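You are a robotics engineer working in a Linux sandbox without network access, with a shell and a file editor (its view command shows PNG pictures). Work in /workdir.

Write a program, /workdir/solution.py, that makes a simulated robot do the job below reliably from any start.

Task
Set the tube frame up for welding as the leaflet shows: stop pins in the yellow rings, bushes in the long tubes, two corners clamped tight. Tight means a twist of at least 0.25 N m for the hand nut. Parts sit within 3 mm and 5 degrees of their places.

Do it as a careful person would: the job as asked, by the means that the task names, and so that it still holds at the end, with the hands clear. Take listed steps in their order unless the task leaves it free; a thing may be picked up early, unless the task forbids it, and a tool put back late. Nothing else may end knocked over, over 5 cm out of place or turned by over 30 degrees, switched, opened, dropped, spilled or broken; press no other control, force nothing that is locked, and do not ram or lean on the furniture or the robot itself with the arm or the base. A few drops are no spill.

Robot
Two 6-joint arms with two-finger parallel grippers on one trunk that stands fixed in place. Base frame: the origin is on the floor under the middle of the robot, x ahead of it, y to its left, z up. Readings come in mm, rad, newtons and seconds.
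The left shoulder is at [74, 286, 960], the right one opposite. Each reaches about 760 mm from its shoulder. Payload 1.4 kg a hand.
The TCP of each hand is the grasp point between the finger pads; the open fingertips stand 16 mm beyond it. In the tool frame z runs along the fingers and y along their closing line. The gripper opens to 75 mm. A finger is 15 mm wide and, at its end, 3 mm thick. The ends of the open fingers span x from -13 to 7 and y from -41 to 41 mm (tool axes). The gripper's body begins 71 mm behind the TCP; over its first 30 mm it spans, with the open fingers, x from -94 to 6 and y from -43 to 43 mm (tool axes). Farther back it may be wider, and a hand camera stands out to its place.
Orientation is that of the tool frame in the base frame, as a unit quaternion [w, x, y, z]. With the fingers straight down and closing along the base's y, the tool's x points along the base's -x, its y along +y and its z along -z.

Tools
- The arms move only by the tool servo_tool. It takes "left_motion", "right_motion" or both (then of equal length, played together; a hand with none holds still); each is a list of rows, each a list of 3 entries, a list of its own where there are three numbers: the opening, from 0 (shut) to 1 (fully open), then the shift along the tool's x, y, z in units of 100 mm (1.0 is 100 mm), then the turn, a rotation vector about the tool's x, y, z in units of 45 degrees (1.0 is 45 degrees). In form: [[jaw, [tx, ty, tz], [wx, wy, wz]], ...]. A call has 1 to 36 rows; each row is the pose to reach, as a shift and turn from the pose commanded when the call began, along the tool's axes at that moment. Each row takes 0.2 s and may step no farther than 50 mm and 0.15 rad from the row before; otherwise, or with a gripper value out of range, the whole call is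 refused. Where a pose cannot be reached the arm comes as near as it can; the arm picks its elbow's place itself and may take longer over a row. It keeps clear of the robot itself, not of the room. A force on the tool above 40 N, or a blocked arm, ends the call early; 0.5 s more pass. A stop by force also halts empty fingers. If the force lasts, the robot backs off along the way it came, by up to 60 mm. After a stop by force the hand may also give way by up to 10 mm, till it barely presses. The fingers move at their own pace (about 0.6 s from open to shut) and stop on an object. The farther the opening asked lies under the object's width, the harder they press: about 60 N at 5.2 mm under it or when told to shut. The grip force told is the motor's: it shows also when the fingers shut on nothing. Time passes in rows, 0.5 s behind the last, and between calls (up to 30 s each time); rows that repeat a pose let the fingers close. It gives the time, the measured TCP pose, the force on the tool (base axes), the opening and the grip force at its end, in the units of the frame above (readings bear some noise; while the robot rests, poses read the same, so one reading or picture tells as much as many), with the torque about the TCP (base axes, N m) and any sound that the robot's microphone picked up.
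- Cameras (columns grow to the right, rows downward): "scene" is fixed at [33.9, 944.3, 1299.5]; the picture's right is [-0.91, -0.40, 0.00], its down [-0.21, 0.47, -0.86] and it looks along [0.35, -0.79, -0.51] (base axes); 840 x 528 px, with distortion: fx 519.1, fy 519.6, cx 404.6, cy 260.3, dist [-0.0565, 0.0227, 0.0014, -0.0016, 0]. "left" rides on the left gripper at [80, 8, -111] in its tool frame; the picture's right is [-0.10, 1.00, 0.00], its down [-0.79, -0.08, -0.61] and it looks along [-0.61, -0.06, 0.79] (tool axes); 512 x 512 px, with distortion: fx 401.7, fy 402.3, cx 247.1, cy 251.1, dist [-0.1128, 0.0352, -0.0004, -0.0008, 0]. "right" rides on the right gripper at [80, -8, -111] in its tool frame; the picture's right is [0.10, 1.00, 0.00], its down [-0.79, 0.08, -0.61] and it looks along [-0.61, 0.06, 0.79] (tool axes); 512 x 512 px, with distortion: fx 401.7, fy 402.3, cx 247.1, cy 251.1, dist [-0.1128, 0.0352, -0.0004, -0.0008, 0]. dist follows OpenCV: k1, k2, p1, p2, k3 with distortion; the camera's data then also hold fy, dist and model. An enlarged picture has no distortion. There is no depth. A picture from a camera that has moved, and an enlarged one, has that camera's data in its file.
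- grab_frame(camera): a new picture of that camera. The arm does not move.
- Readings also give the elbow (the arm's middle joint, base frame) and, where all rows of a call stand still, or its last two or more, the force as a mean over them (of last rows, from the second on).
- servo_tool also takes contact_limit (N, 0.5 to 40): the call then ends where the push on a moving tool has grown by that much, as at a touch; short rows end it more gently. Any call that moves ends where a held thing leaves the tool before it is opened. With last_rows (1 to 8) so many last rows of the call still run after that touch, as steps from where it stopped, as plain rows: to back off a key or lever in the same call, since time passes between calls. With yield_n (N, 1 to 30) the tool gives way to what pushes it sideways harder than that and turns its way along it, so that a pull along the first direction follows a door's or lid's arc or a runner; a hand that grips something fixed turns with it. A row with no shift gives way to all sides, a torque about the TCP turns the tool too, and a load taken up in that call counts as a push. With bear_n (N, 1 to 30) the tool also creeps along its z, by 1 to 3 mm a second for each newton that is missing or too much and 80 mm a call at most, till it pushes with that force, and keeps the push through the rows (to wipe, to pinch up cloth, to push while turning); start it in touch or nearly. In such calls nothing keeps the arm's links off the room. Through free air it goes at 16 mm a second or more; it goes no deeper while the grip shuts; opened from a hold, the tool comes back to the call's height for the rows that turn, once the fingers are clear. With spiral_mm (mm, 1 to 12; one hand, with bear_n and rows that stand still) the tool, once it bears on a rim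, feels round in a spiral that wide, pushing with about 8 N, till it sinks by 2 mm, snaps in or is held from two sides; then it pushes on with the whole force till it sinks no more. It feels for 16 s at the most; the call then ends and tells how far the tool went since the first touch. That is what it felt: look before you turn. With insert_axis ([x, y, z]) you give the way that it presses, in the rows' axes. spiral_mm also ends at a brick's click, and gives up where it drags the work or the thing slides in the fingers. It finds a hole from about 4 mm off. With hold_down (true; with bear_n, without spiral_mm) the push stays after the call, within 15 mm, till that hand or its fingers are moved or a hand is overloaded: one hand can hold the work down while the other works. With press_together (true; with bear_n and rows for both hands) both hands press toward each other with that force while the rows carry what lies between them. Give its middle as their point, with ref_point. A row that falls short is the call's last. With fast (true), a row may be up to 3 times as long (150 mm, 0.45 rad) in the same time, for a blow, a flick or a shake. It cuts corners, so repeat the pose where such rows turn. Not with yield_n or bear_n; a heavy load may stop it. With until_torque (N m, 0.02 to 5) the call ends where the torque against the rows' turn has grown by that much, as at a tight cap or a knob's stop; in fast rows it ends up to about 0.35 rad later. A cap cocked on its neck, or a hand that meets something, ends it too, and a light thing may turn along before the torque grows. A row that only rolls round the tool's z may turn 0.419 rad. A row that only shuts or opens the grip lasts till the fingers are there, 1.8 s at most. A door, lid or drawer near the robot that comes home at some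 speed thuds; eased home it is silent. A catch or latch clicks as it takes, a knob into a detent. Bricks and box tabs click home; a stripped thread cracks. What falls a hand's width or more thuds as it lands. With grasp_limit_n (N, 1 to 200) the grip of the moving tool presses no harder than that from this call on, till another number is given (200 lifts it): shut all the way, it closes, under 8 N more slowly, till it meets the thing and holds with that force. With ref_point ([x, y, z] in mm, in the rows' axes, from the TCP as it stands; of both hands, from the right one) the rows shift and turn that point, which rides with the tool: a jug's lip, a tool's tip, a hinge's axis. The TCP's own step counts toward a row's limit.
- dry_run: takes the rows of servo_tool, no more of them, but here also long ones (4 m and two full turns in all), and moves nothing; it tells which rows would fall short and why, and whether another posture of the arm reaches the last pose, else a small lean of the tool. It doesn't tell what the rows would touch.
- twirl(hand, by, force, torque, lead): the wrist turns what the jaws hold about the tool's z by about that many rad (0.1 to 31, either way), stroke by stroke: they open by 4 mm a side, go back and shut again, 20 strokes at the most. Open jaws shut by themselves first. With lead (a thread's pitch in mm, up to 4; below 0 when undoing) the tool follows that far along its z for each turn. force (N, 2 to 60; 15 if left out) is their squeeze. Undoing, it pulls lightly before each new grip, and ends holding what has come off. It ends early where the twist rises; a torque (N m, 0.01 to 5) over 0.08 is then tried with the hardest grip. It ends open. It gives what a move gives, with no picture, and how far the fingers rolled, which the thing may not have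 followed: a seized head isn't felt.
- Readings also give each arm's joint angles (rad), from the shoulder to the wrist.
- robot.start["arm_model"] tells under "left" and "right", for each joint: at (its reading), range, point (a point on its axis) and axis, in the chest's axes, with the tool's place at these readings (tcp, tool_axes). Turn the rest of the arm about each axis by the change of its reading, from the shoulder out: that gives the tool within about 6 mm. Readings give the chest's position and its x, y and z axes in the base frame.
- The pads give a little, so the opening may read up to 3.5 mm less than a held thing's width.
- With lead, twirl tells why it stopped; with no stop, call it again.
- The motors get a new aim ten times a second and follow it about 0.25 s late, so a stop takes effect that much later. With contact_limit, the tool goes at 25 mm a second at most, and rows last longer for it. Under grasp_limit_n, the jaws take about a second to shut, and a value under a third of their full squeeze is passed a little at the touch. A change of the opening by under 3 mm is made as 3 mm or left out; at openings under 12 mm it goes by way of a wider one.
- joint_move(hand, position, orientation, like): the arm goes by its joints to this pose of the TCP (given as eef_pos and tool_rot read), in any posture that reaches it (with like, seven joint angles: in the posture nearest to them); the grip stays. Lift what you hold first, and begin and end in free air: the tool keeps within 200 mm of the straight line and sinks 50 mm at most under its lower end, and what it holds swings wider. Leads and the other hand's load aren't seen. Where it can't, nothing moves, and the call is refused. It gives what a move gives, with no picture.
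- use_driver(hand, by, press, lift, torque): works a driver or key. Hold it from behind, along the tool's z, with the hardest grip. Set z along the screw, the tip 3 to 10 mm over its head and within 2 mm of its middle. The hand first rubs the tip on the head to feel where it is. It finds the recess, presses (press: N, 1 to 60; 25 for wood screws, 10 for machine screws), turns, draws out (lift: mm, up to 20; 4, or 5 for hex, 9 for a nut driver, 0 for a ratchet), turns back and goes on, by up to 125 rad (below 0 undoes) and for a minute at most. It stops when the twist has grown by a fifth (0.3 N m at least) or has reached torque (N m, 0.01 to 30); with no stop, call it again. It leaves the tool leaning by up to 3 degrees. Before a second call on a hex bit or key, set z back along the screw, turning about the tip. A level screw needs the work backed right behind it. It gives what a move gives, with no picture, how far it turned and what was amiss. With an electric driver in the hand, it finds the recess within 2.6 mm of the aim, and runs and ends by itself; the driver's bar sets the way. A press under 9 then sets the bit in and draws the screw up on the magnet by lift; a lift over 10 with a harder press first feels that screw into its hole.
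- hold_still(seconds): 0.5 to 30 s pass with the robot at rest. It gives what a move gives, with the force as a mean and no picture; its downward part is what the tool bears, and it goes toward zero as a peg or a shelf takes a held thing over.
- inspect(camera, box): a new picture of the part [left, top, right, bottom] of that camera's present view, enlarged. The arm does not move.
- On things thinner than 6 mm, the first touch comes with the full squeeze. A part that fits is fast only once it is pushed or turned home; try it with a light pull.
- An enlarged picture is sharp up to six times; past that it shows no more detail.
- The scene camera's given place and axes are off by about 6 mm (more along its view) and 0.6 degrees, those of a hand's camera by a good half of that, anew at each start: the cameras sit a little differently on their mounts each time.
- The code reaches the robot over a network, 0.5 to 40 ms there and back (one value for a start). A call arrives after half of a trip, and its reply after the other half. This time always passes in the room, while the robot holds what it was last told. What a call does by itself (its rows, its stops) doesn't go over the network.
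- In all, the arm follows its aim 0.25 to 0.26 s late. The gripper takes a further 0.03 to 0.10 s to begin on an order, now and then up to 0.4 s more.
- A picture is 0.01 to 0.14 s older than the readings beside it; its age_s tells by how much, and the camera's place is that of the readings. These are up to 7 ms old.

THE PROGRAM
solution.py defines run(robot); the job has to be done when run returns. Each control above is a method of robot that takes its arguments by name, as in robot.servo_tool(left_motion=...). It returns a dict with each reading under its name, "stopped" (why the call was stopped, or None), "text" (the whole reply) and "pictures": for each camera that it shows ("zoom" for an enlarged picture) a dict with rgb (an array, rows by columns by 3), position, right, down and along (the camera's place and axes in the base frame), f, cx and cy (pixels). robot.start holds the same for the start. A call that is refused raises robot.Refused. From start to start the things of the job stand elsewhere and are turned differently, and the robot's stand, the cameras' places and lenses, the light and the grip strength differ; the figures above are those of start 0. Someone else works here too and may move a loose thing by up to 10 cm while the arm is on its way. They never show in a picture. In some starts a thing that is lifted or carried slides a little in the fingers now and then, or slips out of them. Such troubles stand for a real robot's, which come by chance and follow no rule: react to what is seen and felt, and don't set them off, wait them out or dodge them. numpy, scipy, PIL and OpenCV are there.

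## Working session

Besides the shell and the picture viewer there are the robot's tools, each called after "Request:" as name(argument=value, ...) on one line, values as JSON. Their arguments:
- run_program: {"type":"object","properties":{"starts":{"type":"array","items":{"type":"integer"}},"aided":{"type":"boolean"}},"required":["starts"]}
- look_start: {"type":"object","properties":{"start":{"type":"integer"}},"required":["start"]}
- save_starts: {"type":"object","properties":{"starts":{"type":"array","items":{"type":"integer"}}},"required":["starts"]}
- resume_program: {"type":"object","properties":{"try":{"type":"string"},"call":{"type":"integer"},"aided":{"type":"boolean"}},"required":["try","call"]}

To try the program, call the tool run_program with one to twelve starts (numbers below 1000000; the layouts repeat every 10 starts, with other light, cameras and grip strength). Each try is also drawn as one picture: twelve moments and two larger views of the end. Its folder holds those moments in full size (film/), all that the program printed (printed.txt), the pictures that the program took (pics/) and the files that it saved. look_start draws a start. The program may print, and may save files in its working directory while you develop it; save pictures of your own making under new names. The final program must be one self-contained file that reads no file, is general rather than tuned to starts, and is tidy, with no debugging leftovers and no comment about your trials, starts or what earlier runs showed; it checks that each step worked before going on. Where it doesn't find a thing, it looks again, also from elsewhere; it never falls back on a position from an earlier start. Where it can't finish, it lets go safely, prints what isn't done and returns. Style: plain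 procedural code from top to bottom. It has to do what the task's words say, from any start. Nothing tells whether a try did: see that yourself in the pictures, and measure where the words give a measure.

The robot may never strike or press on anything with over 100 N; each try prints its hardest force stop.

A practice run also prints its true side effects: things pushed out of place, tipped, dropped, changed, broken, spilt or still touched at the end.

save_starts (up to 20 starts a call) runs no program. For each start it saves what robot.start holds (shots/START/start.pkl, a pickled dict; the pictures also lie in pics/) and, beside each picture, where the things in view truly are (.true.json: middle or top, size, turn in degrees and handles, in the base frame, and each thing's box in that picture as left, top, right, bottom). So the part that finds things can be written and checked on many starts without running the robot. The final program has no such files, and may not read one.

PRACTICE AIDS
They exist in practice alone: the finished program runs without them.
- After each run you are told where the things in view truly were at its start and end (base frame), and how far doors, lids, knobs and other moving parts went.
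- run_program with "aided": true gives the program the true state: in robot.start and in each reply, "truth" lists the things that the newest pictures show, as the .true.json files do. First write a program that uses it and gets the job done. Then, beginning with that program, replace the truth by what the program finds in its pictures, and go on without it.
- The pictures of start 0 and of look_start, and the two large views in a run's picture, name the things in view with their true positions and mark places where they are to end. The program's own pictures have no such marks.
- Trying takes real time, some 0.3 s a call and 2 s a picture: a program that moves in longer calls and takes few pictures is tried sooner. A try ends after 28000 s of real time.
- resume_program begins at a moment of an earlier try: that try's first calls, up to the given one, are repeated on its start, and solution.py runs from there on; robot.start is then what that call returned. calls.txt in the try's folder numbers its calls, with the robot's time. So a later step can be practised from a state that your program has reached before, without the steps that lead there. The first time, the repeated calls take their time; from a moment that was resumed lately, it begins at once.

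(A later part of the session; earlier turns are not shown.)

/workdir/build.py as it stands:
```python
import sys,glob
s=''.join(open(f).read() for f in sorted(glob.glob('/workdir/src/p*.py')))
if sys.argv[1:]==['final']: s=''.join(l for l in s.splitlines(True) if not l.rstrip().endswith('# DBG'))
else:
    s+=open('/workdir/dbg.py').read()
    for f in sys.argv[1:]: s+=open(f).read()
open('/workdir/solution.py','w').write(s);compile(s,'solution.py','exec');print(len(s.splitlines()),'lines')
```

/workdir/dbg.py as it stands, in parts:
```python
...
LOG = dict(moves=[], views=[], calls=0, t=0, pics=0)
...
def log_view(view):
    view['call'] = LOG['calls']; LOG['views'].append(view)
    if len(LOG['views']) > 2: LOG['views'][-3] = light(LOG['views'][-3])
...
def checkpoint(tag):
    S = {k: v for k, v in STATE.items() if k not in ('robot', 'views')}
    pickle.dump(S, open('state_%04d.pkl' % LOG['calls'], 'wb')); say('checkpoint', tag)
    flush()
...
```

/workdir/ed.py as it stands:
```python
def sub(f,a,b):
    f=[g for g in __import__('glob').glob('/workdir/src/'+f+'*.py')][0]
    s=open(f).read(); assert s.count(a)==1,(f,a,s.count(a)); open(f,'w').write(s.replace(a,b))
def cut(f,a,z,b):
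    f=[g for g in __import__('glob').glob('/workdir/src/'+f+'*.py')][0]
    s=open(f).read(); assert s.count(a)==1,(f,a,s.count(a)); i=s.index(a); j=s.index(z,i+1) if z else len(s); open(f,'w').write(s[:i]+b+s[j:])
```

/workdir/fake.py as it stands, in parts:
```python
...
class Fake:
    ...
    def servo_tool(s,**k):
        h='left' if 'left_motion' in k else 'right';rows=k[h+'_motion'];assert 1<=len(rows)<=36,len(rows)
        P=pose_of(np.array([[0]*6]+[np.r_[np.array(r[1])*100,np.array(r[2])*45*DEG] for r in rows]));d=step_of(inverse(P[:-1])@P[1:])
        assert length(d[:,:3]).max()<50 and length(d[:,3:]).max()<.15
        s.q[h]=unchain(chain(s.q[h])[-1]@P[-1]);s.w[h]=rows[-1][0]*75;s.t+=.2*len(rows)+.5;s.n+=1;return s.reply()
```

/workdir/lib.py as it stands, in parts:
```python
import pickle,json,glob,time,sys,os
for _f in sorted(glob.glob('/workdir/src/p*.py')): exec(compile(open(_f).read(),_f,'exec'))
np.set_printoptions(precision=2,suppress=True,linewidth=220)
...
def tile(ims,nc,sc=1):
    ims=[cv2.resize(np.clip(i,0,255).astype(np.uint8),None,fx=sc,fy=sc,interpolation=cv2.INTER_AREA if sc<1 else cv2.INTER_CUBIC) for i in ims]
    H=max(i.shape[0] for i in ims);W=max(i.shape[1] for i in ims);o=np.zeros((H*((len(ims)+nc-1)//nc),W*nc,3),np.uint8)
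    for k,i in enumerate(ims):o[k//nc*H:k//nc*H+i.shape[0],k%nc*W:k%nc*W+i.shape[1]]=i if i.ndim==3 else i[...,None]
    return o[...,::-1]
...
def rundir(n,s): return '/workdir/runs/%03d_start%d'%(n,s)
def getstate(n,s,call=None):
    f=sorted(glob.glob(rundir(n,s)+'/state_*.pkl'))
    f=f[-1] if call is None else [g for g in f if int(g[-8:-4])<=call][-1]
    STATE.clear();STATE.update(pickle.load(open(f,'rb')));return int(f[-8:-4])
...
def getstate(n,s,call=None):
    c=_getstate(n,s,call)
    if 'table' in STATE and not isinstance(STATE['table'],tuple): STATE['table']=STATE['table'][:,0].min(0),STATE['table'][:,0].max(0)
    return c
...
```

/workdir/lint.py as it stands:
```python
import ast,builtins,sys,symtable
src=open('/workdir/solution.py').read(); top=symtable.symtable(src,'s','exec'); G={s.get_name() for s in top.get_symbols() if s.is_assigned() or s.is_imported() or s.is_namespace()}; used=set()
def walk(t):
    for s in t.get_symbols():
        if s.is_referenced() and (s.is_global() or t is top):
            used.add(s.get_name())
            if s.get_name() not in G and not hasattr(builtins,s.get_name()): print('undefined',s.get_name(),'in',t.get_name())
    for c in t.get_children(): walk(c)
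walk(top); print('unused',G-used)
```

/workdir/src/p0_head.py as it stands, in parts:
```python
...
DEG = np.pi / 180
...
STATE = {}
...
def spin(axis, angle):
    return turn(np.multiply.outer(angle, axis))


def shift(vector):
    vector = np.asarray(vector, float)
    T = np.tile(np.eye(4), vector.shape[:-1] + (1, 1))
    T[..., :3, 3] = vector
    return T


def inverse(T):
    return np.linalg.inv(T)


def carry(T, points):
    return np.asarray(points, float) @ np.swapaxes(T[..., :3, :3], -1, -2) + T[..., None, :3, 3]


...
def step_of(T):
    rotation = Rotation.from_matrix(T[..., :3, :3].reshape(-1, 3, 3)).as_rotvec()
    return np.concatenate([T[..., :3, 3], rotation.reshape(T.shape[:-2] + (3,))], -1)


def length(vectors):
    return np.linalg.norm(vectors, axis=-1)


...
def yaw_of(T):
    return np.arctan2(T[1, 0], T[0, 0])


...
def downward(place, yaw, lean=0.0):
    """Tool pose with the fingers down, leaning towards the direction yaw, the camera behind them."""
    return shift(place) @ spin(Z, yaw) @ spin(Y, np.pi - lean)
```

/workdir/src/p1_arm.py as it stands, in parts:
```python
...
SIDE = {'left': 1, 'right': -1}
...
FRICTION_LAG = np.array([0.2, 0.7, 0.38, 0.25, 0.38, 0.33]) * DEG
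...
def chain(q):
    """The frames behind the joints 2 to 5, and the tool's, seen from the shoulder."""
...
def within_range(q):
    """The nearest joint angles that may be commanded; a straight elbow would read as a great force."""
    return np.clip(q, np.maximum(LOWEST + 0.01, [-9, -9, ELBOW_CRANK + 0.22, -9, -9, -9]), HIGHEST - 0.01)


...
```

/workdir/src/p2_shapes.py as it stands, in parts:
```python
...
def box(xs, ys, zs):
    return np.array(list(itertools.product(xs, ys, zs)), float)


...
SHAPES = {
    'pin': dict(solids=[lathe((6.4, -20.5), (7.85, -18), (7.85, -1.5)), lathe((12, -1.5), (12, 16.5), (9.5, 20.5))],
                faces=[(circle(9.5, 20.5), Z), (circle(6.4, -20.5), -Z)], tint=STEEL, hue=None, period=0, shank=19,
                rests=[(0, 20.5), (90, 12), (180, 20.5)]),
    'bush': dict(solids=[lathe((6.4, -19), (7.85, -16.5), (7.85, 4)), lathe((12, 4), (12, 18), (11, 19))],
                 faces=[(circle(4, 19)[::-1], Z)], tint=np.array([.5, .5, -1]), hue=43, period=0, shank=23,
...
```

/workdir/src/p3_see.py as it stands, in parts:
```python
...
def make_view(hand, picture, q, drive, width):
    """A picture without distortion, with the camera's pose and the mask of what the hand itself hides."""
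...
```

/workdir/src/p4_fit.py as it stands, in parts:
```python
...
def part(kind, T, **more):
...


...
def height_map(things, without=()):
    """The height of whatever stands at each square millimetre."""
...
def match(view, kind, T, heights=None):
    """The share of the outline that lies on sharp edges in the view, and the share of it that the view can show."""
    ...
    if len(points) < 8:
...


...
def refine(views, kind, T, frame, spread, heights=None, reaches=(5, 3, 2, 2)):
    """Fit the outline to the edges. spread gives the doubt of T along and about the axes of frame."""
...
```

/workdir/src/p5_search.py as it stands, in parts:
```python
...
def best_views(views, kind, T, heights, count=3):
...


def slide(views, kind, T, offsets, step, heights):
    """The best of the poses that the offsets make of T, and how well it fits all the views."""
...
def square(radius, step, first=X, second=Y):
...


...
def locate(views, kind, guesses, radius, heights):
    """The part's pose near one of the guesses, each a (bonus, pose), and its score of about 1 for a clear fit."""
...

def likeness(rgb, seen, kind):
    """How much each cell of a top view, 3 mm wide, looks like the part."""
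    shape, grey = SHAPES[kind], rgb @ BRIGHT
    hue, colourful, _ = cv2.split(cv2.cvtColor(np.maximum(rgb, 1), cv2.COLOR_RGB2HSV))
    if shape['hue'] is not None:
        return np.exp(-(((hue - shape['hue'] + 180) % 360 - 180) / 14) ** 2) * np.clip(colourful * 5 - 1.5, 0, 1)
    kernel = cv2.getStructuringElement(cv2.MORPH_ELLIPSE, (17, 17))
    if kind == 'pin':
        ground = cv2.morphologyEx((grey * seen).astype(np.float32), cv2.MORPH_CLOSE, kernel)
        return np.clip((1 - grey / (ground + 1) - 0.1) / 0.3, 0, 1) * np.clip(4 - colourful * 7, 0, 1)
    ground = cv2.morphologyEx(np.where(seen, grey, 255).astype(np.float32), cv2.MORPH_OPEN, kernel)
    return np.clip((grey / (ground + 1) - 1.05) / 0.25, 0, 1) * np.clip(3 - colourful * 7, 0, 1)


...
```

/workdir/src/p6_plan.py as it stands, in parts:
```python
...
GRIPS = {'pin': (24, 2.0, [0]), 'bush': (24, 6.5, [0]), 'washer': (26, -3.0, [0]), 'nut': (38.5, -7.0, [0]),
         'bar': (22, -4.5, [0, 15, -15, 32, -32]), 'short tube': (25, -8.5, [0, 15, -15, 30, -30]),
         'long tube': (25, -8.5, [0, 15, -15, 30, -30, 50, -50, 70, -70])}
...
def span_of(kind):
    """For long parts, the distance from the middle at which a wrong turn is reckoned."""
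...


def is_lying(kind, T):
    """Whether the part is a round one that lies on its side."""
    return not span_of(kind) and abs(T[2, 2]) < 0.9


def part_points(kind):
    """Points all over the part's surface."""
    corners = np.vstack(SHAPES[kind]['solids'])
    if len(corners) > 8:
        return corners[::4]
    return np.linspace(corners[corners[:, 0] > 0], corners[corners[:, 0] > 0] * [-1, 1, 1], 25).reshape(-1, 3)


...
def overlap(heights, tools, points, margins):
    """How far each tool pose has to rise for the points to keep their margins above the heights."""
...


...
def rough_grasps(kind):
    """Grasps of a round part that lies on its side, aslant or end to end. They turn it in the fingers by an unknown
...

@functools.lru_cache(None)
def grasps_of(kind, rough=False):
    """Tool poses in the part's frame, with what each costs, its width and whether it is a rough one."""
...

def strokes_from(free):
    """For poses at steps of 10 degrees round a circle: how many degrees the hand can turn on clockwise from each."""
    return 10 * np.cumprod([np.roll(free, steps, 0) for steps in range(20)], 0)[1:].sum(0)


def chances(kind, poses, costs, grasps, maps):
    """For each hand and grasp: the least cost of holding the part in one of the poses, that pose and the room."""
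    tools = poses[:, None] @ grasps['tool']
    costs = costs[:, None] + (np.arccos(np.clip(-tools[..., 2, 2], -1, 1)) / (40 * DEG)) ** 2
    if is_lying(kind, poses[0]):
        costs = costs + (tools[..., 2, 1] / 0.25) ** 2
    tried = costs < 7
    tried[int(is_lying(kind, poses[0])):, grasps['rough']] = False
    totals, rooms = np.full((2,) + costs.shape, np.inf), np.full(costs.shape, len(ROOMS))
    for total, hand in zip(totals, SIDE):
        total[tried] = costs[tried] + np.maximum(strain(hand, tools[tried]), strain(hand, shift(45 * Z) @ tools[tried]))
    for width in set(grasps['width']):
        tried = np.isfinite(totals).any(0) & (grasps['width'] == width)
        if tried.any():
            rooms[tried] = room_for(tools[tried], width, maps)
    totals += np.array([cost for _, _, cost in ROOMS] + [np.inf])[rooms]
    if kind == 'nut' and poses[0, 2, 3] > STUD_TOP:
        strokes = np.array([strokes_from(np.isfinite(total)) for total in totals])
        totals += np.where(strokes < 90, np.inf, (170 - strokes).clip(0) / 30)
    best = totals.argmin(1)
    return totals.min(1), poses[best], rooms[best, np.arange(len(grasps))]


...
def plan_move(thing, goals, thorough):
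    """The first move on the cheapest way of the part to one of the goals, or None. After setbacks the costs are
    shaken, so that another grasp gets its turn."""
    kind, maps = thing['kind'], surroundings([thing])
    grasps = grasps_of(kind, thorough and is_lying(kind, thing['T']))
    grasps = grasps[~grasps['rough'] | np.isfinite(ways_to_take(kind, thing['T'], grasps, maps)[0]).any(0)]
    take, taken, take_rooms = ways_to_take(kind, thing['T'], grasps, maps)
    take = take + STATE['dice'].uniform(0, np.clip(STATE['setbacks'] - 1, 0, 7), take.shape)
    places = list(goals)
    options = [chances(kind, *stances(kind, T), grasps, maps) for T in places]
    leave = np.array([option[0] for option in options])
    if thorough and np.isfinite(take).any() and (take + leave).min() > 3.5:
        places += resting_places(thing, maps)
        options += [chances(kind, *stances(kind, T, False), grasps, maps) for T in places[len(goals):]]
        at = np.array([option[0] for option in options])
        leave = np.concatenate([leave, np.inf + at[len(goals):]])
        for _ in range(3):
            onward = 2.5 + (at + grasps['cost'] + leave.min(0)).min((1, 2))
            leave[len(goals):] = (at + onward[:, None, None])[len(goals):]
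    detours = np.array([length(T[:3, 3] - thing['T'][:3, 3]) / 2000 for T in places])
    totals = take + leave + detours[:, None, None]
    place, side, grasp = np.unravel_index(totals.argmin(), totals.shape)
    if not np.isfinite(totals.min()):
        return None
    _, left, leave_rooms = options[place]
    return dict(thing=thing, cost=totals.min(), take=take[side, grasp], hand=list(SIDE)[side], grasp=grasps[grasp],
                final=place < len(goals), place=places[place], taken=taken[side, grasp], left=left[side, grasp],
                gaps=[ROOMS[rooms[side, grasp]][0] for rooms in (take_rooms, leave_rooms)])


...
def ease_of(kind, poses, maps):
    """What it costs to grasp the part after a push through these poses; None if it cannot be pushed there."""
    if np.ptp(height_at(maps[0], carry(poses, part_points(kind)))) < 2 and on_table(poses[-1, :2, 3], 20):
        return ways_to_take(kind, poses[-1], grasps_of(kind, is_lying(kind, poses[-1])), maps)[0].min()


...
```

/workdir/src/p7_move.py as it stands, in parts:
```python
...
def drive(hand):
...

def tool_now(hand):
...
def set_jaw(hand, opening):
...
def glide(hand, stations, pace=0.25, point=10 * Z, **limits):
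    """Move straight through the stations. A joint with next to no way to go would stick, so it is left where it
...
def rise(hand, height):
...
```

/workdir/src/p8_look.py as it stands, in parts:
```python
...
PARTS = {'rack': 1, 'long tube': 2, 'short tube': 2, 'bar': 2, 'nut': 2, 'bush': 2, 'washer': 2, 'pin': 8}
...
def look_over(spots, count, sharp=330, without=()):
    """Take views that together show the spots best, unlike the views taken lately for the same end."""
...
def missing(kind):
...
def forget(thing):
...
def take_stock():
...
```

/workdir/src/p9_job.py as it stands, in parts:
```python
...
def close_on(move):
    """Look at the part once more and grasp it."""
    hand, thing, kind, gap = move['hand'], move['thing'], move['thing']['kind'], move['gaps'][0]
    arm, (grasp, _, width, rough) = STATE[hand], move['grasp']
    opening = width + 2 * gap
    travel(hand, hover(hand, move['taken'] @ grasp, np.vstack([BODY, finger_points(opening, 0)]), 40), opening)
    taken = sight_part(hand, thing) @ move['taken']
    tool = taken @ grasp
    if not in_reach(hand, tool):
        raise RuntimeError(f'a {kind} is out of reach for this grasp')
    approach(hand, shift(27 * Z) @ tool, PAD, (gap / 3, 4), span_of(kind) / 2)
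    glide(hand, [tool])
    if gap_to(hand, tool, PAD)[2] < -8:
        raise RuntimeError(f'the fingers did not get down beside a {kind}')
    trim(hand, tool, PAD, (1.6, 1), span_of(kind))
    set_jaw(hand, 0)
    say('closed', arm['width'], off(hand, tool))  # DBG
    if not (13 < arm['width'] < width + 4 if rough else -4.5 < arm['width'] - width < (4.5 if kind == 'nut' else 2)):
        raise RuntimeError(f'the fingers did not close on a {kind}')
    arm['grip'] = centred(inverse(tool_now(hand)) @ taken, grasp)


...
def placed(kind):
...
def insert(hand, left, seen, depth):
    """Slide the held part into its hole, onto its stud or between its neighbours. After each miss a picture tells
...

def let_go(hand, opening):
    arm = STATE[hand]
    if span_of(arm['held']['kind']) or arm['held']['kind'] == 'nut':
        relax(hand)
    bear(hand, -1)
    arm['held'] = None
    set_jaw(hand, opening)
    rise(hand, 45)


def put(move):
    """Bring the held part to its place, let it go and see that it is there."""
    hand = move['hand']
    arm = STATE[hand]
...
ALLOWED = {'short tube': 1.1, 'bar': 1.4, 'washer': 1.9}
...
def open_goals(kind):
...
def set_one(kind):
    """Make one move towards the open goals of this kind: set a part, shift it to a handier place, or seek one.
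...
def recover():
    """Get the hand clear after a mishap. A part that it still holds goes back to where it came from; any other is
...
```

```bash
cd /workdir; cp -r src old/src_025a; cat > /tmp/e.py <<'E'
import sys; sys.path.insert(0,'/workdir')
from ed import *
cut('p6','def is_lying(kind, T):','def part_points','''def is_toppled(T):
    return abs(T[..., 2, 2]) < 0.9


def is_lying(kind, T):
    """Whether the part is a round one that lies on its side."""
    return not span_of(kind) and is_toppled(T)


''')
cut('p6','@functools.lru_cache(None)\ndef grasps_of','def strokes_from','''def plain_grasps(kind, lowest):
    """Grasps from above, leaning along the part's x, whose fingertips reach down to this height in its frame."""
    width, _, places = GRIPS[kind]
    leans = np.r_[-180:-145:10, -145:-30:5, -30:35:10, 35:57:3, 60:125:10, 125:150:5, 150:180:10]
    leans = leans if kind in ('pin', 'bush', 'nut') else leans[abs(leans) < 60]
    pad = np.array([-2 if kind == 'nut' else 0, 0, 10])
    tips = np.array([(7, 0, 16), (-5, 0, 16), (-13, 0, 9), (-20, 0, 1)]) - pad
    for yaw, place, lean in itertools.product([0, np.pi][:1 + ('tube' in kind)], places, leans * DEG):
        slope = np.clip(lean, -0.8, 0.8)
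        depth = (tips @ [np.sin(slope), 0, np.cos(slope)]).max()
        yield (downward([place, 0, lowest + depth], yaw, lean) @ shift(-pad),
               (place / 30) ** 2 + 0.3 * ('shank' in SHAPES[kind] and lean < 0.1), width, False)


def edge_grasps(kind):
    """Shallow grasps of a long part that lies on its side. They serve only to roll it back."""
    for roll, (tool, cost, _, _) in itertools.product((-90, 90), plain_grasps(kind, 1)):
        if cost < 0.3 and tool[2, 2] < -0.75:
            yield spin(X, roll * DEG) @ tool, cost, 2 * SHAPES[kind]['rests'][0][1], True


@functools.lru_cache(None)
def grasps_of(kind, toppled=False):
    """Tool poses in the part's frame, with what each costs, its width and whether it is a rough one."""
    grasps = list(plain_grasps(kind, GRIPS[kind][1]))
    if toppled and kind != 'washer':
        grasps += edge_grasps(kind) if span_of(kind) else rough_grasps(kind)
    return np.array(grasps, [('tool', float, (4, 4)), ('cost', float), ('width', float), ('rough', bool)])


def stances(kind, T, rolls=(0, 6, -6, 12, -12, 18, -18, 24, -24)):
    """Poses in which the part may be taken from T or left there, and what each costs. A long one may be rolled
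    about a lower edge by these degrees."""
    period = SHAPES[kind]['period']
    if period < 180:
        return T @ spin(Z, np.arange(0, 360, 10) * DEG), np.zeros(36)
    starts, rolled = (T @ spin(Z, np.arange(0, 360, period) * DEG))[:, None], spin(X, np.array(rolls) * DEG)
    edges = box((0,), (-1, 1), (-1, 1)) * [0, GRIPS[kind][0] / 2, SHAPES[kind]['rests'][0][1]]
    edges = edges[carry(starts @ rolled, edges)[..., 2].argmin(-1)]
    poses = starts @ shift(edges) @ rolled @ shift(-edges)
    return poses.reshape(-1, 4, 4), np.tile(np.minimum(np.abs(rolls), 24) / 7, len(poses))


''')
sub('p6','''    tried[int(is_lying(kind, poses[0])):, grasps['rough']] = False
''','''    tried[:, grasps['rough']] &= is_toppled(poses)[:, None]
    if not span_of(kind):
        tried[1:, grasps['rough']] = False
''')
sub('p6','''    grasps = grasps_of(kind, thorough and is_lying(kind, thing['T']))
''','''    grasps = grasps_of(kind, thorough and is_toppled(thing['T']))
''')
sub('p6','''        options += [chances(kind, *stances(kind, T, False), grasps, maps) for T in places[len(goals):]]
''','''        rolls = (0, 35, -35) if grasps['rough'].any() else (0,)
        options += [chances(kind, *stances(kind, T, rolls), grasps, maps) for T in places[len(goals):]]
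''')
sub('p6','''grasps_of(kind, is_lying(kind, poses[-1]))''','''grasps_of(kind, is_toppled(poses[-1]))''')
sub('p9','''    set_jaw(hand, opening)
    rise(hand, 45)


def put''','''    set_jaw(hand, opening)
    if abs(tool_now(hand)[2, 1]) > 0.7:
        glide(hand, [tool_now(hand) @ shift(-32 * Z)])
    rise(hand, 45)


def put''')
sub('p9','''def let_go(hand, opening):
''','''def let_go(hand, opening):
    """Open the hand and lift it. A finger that lies under the part is drawn out first."""
''')
sub('p9','''    if not (13 < arm['width'] < width + 4 if rough else -4.5 < arm['width'] - width < (4.5 if kind == 'nut' else 2)):
''','''    if not (min(13, width - 4.5) if rough else width - 4.5) < arm['width'] < width + 2 + 2.5 * (rough or kind == 'nut'):
''')
E
python3 /tmp/e.py; cat > t80.py <<'E'
from lib import *
import re
def describe(m):
    f = lambda T: '%d/%d' % (np.degrees(np.arccos(np.clip(-(T @ m['grasp']['tool'])[2, 2], -1, 1))) * -np.sign((T @ m['grasp']['tool'])[2, 0] + 1e-6), np.degrees(np.arcsin(np.clip((T @ m['grasp']['tool'])[2, 1], -1, 1))))
    return '%s %.1f take %.1f [%s>%s gaps %s]' % (m['hand'], m['cost'], m['take'], f(m['taken']), f(m['left']), m['gaps']) + ' ROUGH %d' % m['grasp']['width'] * int(m['grasp']['rough'])
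say=lambda *a:None
n=24
for s in map(int,sys.argv[1:]):
    L=open(rundir(n,s)+'/log.txt').read().split('\n');done=set()
    for i,l in enumerate(L):
        m=re.match(r'\[(\d+) .*MOVE (long tube|short tube|bar) \[([^\]]*)\]',l)
        if not m or m[2] in done: continue
        done.add(m[2])
        c=int(m[1]);getstate(n,s,c);p=np.array(m[3].split(),float);k=m[2]
        t=min(STATE['things'],key=lambda t:length(t['T'][:3,3]-p))
        t0=time.time();mv=plan_move(t,open_goals(k),False);print(s,k,p,'flat',mv and describe(mv),'|',l[-45:])
        t['T']=shift((SHAPES[k]['rests'][1][1]-SHAPES[k]['rests'][0][1])*Z)@t['T']@spin(X,np.pi/2*(-1)**s)
        mv=plan_move(t,open_goals(k),True);print('    edge',mv and (describe(mv),mv['place'][:3,3],round(yaw_of(mv['place'])/DEG),mv['final']),'%.1fs'%(time.time()-t0))
E
(python3 t80.py 70 71 72 73 74 > /tmp/a.txt 2>&1 &  python3 t80.py 75 76 77 78 79 > /tmp/b.txt 2>&1; wait); cat /tmp/a.txt /tmp/b.txt
```

```text
70 long tube [107.52 256.1  -21.5 ] flat left 0.7 take 0.3 [20/0>20/0 gaps [8, 8]] | -75.3   0. ] left 0.7 [20/0>20/0 gaps [8, 8]]
    edge ('left 8.8 take 0.3 [20/0>57/54 gaps [8, 5]] ROUGH 25', array([-25. , 325. , -21.5]), 150, np.False_) 1.9s
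70 short tube [ 95.3  343.29 -21.5 ] flat left 0.8 take 0.2 [19/0>20/0 gaps [8, 8]] | -0.  -125.3] left 0.8 [19/0>20/0 gaps [8, 8]]
    edge ('left 8.8 take 0.2 [19/0>57/54 gaps [8, 5]] ROUGH 25', array([ 75. , 325. , -21.5]), 120, np.False_) 2.8s
70 bar [  10.68 -258.12  -27.  ] flat right 1.7 take 0.6 [29/0>29/0 gaps [8, 5]] |  50. -100.] right 1.7 [29/0>29/0 gaps [8, 5]]
    edge ('right 10.4 take 0.0 [0/0>-54/-55 gaps [8, 3]] ROUGH 14', array([-175.,  225.,  -27.]), 0, np.False_) 2.8s
71 long tube [ -0.57 219.43 -21.5 ] flat right 0.1 take 0.0 [0/0>0/0 gaps [8, 8]] | [-75.3   0. ] right 0.1 [0/0>0/0 gaps [8, 8]]
    edge ('right 8.6 take 0.0 [0/0>-54/-55 gaps [8, 5]] ROUGH 25', array([-125. , -425. ,  -21.5]), 150, np.False_) 1.5s
71 short tube [ 59.22 511.88 -21.5 ] flat left 0.3 take 0.1 [10/0>9/0 gaps [8, 8]] | [  0.  125.3] left 0.3 [10/0>9/0 gaps [8, 8]]
    edge ('left 8.5 take 0.0 [0/0>-54/55 gaps [8, 5]] ROUGH 25', array([-25. , 475. , -21.5]), -60, np.False_) 3.1s
71 bar [  -6.77 -369.85  -27.  ] flat right 0.5 take 0.3 [-9/0>-9/0 gaps [8, 8]] |  50. -100.] right 0.5 [-9/0>-9/0 gaps [8, 8]]
    edge ('right 10.1 take 0.0 [0/0>-54/55 gaps [8, 3]] ROUGH 14', array([ -25., -375.,  -27.]), 30, np.False_) 3.4s
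72 long tube [-24.38 225.39 -21.5 ] flat left 0.1 take 0.0 [0/0>0/0 gaps [8, 8]] |  [-75.3   0. ] left 0.1 [0/0>0/0 gaps [8, 8]]
    edge ('left 8.5 take 0.1 [10/0>55/55 gaps [8, 5]] ROUGH 25', array([-175. ,  275. ,  -21.5]), 150, np.False_) 1.4s
72 short tube [-99.94 383.41 -21.5 ] flat left 2.2 take 1.0 [35/0>35/0 gaps [8, 8]] | -0.  -125.3] left 2.2 [35/0>35/0 gaps [8, 8]]
    edge ('left 8.5 take 0.0 [0/0>-54/55 gaps [8, 5]] ROUGH 25', array([-75. , 375. , -21.5]), 90, np.False_) 2.8s
72 bar [-157.71 -417.02  -27.  ] flat right 1.8 take 0.6 [30/0>29/0 gaps [8, 5]] |  50. -100.] right 1.8 [30/0>29/0 gaps [8, 5]]
    edge ('right 10.4 take 0.0 [0/0>-54/55 gaps [8, 3]] ROUGH 14', array([-175.,  225.,  -27.]), 150, np.False_) 2.5s
73 long tube [ 46.41 214.81 -21.5 ] flat left 0.2 take 0.1 [10/0>9/0 gaps [8, 8]] | [-75.3   0. ] left 0.2 [10/0>9/0 gaps [8, 8]]
    edge ('left 8.6 take 0.1 [10/0>55/-55 gaps [8, 5]] ROUGH 25', array([-25. , 475. , -21.5]), -60, np.False_) 2.0s
73 short tube [-113.22  345.08  -21.5 ] flat left 0.8 take 0.3 [20/0>20/0 gaps [8, 8]] | -0.  -125.3] left 0.8 [20/0>20/0 gaps [8, 8]]
    edge ('left 8.3 take 0.0 [0/0>-54/-55 gaps [8, 5]] ROUGH 25', array([-125. ,  325. ,  -21.5]), -90, np.False_) 3.8s
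73 bar [ -33.47 -256.29  -27.  ] flat right 1.4 take 0.5 [19/0>20/0 gaps [8, 5]] |  50. -100.] right 1.4 [19/0>20/0 gaps [8, 5]]
    edge ('right 10.3 take 0.0 [0/0>-54/-55 gaps [8, 3]] ROUGH 14', array([-175.,  225.,  -27.]), 0, np.False_) 3.5s
74 long tube [-38.19 242.86 -21.5 ] flat left 0.1 take 0.0 [0/0>0/0 gaps [8, 8]] |  [-75.3   0. ] left 0.1 [0/0>0/0 gaps [8, 8]]
    edge ('left 8.4 take 0.0 [0/0>-54/55 gaps [8, 5]] ROUGH 25', array([-175. ,  125. ,  -21.5]), 90, np.False_) 1.8s
74 short tube [ 39.16 378.05 -21.5 ] flat left 0.6 take 0.4 [9/0>9/0 gaps [8, 8]] |  [  0.  125.3] left 0.6 [9/0>9/0 gaps [8, 8]]
    edge ('left 8.9 take 0.2 [19/0>57/-54 gaps [8, 5]] ROUGH 25', array([ 25. , 325. , -21.5]), 30, np.False_) 3.2s
74 bar [ -61.82 -276.94  -27.  ] flat right 1.8 take 0.6 [30/0>29/0 gaps [8, 5]] |  50. -100.] right 1.8 [30/0>29/0 gaps [8, 5]]
    edge ('right 10.2 take 0.0 [0/0>-54/-55 gaps [8, 3]] ROUGH 14', array([-175.,  -75.,  -27.]), 60, np.False_) 3.1s
75 long tube [-23.3  297.99 -21.5 ] flat left 0.7 take 0.2 [19/0>20/0 gaps [8, 8]] |  [75.3  0. ] left 0.7 [19/0>20/0 gaps [8, 8]]
    edge ('left 8.4 take 0.0 [0/0>-54/55 gaps [8, 5]] ROUGH 25', array([ 25. , 375. , -21.5]), -60, np.False_) 2.0s
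75 short tube [-104.39  388.93  -21.5 ] flat left 0.7 take 0.3 [10/0>9/0 gaps [8, 8]] |  -0.  -125.3] left 0.7 [10/0>9/0 gaps [8, 8]]
    edge ('left 8.3 take 0.0 [0/0>-54/-55 gaps [8, 5]] ROUGH 25', array([-125. ,  425. ,  -21.5]), -60, np.False_) 2.5s
75 bar [ -65.08 -223.36  -27.  ] flat right 1.1 take 0.2 [19/0>20/0 gaps [8, 5]] |  50. -100.] right 1.1 [19/0>20/0 gaps [8, 5]]
    edge ('right 10.6 take 0.3 [0/0>-54/-55 gaps [8, 3]] ROUGH 14', array([-125.,  275.,  -27.]), 0, np.False_) 2.4s
76 long tube [ 43.76 216.51 -21.5 ] flat left 0.1 take 0.0 [0/0>0/0 gaps [8, 8]] |  [-75.3   0. ] left 0.1 [0/0>0/0 gaps [8, 8]]
    edge ('left 8.5 take 0.0 [0/0>-54/55 gaps [8, 5]] ROUGH 25', array([-175. ,  425. ,  -21.5]), 180, np.False_) 1.8s
76 short tube [-24.64 378.05 -21.5 ] flat left 0.8 take 0.3 [20/0>20/0 gaps [8, 8]] | -0.  -125.3] left 0.8 [20/0>20/0 gaps [8, 8]]
    edge ('left 8.3 take 0.0 [0/0>-54/55 gaps [8, 5]] ROUGH 25', array([-25. , 375. , -21.5]), 120, np.False_) 3.6s
76 bar [-157.27 -109.44  -27.  ] flat left 0.9 take 0.8 [0/0>0/0 gaps [5, 8]] |  ] [-50. 100.] left 0.9 [0/0>0/0 gaps [5, 8]]
    edge ('left 10.2 take 0.1 [9/0>55/55 gaps [8, 3]] ROUGH 14', array([-175., -225.,  -27.]), 30, np.False_) 3.2s
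77 long tube [ 20.76 230.14 -21.5 ] flat right 0.1 take 0.0 [0/0>0/0 gaps [8, 8]] | ] [75.3  0. ] right 0.1 [0/0>0/0 gaps [8, 8]]
    edge ('left 8.3 take 0.0 [0/0>-54/-55 gaps [8, 5]] ROUGH 25', array([ 25. , 225. , -21.5]), 180, np.False_) 2.5s
77 short tube [143.04 339.29 -21.5 ] flat left 0.4 take 0.1 [9/0>9/0 gaps [8, 8]] |  [  0.  125.3] left 0.4 [9/0>9/0 gaps [8, 8]]
    edge ('left 8.7 take 0.1 [9/0>55/55 gaps [8, 5]] ROUGH 25', array([125. , 325. , -21.5]), -120, np.False_) 3.3s
77 bar [  17.59 -248.2   -27.  ] flat right 0.3 take 0.3 [0/0>0/0 gaps [8, 8]] | [  50. -100.] right 0.3 [0/0>0/0 gaps [8, 8]]
    edge ('right 10.1 take 0.0 [0/0>-54/55 gaps [8, 3]] ROUGH 14', array([ -25., -225.,  -27.]), 150, np.False_) 3.6s
78 long tube [-80.25 222.12 -21.5 ] flat left 1.1 take 0.2 [19/0>20/0 gaps [8, 8]] |  [75.3  0. ] left 1.1 [19/0>20/0 gaps [8, 8]]
    edge ('left 8.4 take 0.0 [0/0>-54/-55 gaps [8, 5]] ROUGH 25', array([-75. , 475. , -21.5]), 150, np.False_) 2.1s
78 short tube [-106.35  371.25  -21.5 ] flat left 0.8 take 0.2 [19/0>20/0 gaps [8, 8]] | -0.  -125.3] left 0.8 [19/0>20/0 gaps [8, 8]]
    edge ('left 8.3 take 0.0 [0/0>-54/55 gaps [8, 5]] ROUGH 25', array([-75. , 375. , -21.5]), 120, np.False_) 3.8s
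78 bar [  -7.3  -297.05  -27.  ] flat right 1.4 take 0.5 [20/0>20/0 gaps [8, 5]] |  50. -100.] right 1.4 [20/0>20/0 gaps [8, 5]]
    edge ('right 10.2 take 0.0 [0/0>-54/55 gaps [8, 3]] ROUGH 14', array([-175., -225.,  -27.]), 30, np.False_) 3.6s
79 long tube [ 14.46 220.24 -21.5 ] flat left 0.2 take 0.1 [10/0>9/0 gaps [8, 8]] | [-75.3   0. ] left 0.2 [10/0>9/0 gaps [8, 8]]
    edge ('left 8.5 take 0.1 [10/0>55/-55 gaps [8, 5]] ROUGH 25', array([-175. ,  225. ,  -21.5]), 180, np.False_) 1.4s
79 short tube [ 41.68 458.85 -21.5 ] flat left 2.1 take 1.9 [11/-6>9/0 gaps [8, 8]] |   0.  125.3] left 2.1 [11/-6>9/0 gaps [8, 8]]
    edge ('left 10.1 take 1.6 [-6/6>-54/-55 gaps [8, 5]] ROUGH 25', array([ 25. , 375. , -21.5]), -60, np.False_) 3.0s
79 bar [-167.38  -24.72  -27.  ] flat left 0.3 take 0.3 [0/0>0/0 gaps [8, 8]] |  ] [-50. 100.] left 0.3 [0/0>0/0 gaps [8, 8]]
    edge ('left 10.1 take 0.0 [0/0>-54/-55 gaps [8, 3]] ROUGH 14', array([-175.,  -25.,  -27.]), 60, np.False_) 3.3s
```

```bash
cd /workdir; cat > /tmp/e.py <<'E'
import sys; sys.path.insert(0,'/workdir')
from ed import *
sub('p5','''def likeness(rgb''','''def propped(kind, T, heights):
    """The pose in which a long part comes to rest on what lies beneath it, when it is let down over T."""
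    pitch, roll, _ = box(range(-42, 43, 2), range(-40, 41, 5), (0,)).T * DEG
    side = np.pi / 2 * round(np.arctan2(T[2, 1], T[2, 2]) / (np.pi / 2))
    poses = shift(T[:3, 3]) @ spin(Z, yaw_of(T)) @ spin(Y, pitch) @ spin(X, side + roll)
    lifts = overlap(heights, poses, part_points(kind), 0)
    return shift(lifts.min() * Z) @ poses[lifts.argmin()]


def locate_propped(views, kind, spot, yaw, heights):
    """Like locate, for a long part that has fallen across something."""
    finds = []
    for flip, (roll, _) in itertools.product(range(0, SHAPES[kind]['period'], 180), SHAPES[kind]['rests']):
        T = shift(spot) @ spin(Z, yaw + flip * DEG) @ spin(X, roll * DEG)
        near = best_views(views, kind, T, None, 4)
        if not near:
            return 0.0, T
        for radius in (21, 9):
            T = slide(near, kind, propped(kind, T, heights), square(radius, 3), 3, heights)[1]
        T = refine(near, kind, T, T, [4, 3, 3, 0.15, 0.06, 0.04], heights, (8, 6, 4, 3, 2))
        finds.append(locate(near, kind, [(0, T)], 3, heights))
    return max(finds, key=lambda found: found[0])


def likeness(rgb''')
E
python3 /tmp/e.py; cat > r.py <<'E'


DROP = dict(armed=False, per={}, at=0, rng=None)
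LOG['truth'] = {}
_put, _play, _note, _flush = put, play, note, flush
def note(reply):
    if reply.get('truth') and reply.get('pictures'): LOG['truth'][LOG['calls']] = reply['truth']
    _note(reply)
def snap(hand):
    arm = STATE[hand]
    reply = STATE['robot'].grab_frame(camera=hand)
    LOG['truth'][LOG['calls']] = reply.get('truth')
    view = make_view(hand, reply['pictures'][hand], arm['read'], drive(hand), arm['width'])
    log_view(view)
    return view
def flush():
    _flush(); pickle.dump(LOG['truth'], open('truth.pkl', 'wb'))
def put(move):
    kind = move['thing']['kind']
    if span_of(kind) and move['final'] and DROP['per'].get(kind, 0) < 4:
        DROP['per'][kind] = DROP['per'].get(kind, 0) + 1; DROP['armed'] = True
    try: _put(move)
    finally: DROP['armed'] = False
def play(hand, commands, **limits):
    arm = STATE[hand]
    if not (DROP['armed'] and arm['held'] and len(commands) > 5 and DROP['rng'].random() < 0.85): return _play(hand, commands, **limits)
    DROP['armed'] = False
    k = int(DROP['rng'].uniform(0.3, 0.9) * len(commands)); commands = within_range(commands)[:k + 3]
    commands = np.vstack([commands] + [commands[-1:]] * 5)[:36]
    steps = step_of(inverse(chain(arm['command'])[-1]) @ chain(commands)[-1])
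    rows = [[(0.6 if k <= i < k + 5 else 0), (step[:3] / 100).tolist(), (step[3:] / (45 * DEG)).tolist()] for i, step in enumerate(steps)]
    reply = STATE['robot'].servo_tool(**{hand + '_motion': rows}); note(reply)
    arm['command'] = commands[-1]
    if reply['stopped']: arm.update(command=arm['read'], lost=True)
    set_jaw(hand, 0)
    DROP['at'] = LOG['calls']
    say('DROPPED', arm['held']['kind'], tool_now(hand)[:3, 3], arm['width'])
    raise RuntimeError('dropped on purpose')
def truths(kind):
    out = []
    for c, T in sorted(LOG['truth'].items()):
        T = T['things'] if isinstance(T, dict) else T or []
        for t in T if c > DROP['at'] else []:
            if t['name'].endswith(kind):
                p = carry(STATE['floor'], [t['centre']])[0]
                out = [o for o in out if length(o[0] - p) > 12] + [(p, t)]
    return out
def audit(kind):
    checkpoint('audit')
    for p, t in truths(kind):
        own = [o for o in STATE['things'] if o['kind'] == kind]
        o = min(own, key=lambda o: length(o['T'][:3, 3] - p), default=None)
        tilt = o and np.degrees(np.arccos(np.clip(o['T'][2, 2], -1, 1)))
        good = o is not None and length(o['T'][:3, 3] - p) < 12 and abs(min(tilt, 180 - tilt) - min(t['tilt'], 180 - t['tilt'])) < 5
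        if good and (o['placed'] or o is not STATE['things'][-1]): continue
        say('AUDIT', kind, 'ok' if good else 'BAD', p, t['yaw'], t['tilt'], t['foot_top_z'], o and (o.get('score'), o['T'][:3, 3], tilt))
        if good: continue
        if not missing(kind): forget([o for o in own][-1])
        views = look_over(p + square(40, 40), 3, 240)
        score, T = locate_propped(views, kind, p, t['yaw'] * DEG, height_map(STATE['things']))
        say('FALLBACK', score, T[:3, 3], T[:3, 0], T[:3, 2])
        STATE['things'].append(part(kind, T, score=score))
def _run(robot):
    STATE.clear()
    STATE.update(robot=robot, things=[], eyes=[np.zeros(3)], empty=[], drags=[], task=None, setbacks=0,
                 rounds=dict.fromkeys(ALLOWED, 0), trued=dict.fromkeys(ALLOWED, False), dice=np.random.default_rng(0))
    for hand in SIDE:
        STATE[hand] = dict(name=hand, jaw=75, held=None, parked=True, lost=False, leads=np.outer([1, -1], FRICTION_LAG))
    note(robot.start)
    DROP['rng'] = np.random.default_rng(int(abs(robot.start['left_eef_pos'][0] * 1000)))
    take_stock()
    for kind in ('pin', 'long tube', 'short tube', 'bar'):
        troubles = 0
        while len(placed(kind)) < PARTS[kind] and troubles < 7:
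            try:
                STATE['task'] = None
                set_one(kind)
                troubles += not STATE['task']
            except RuntimeError as mishap:
                say('MISHAP', mishap)
                if 'purpose' in str(mishap): STATE['setbacks'] = 0
                else: troubles += 1; STATE['setbacks'] += 1
                try:
                    recover()
                    if 'purpose' in str(mishap): audit(kind)
                except RuntimeError as mishap:
                    say('MISHAP2', mishap)
                    try: recover()
                    except RuntimeError: pass
CAP[:] = [4200, 1500]
E
python3 build.py r.py; python3 lint.py
```

```text
2439 lines
unused {'resume', '_'}
```

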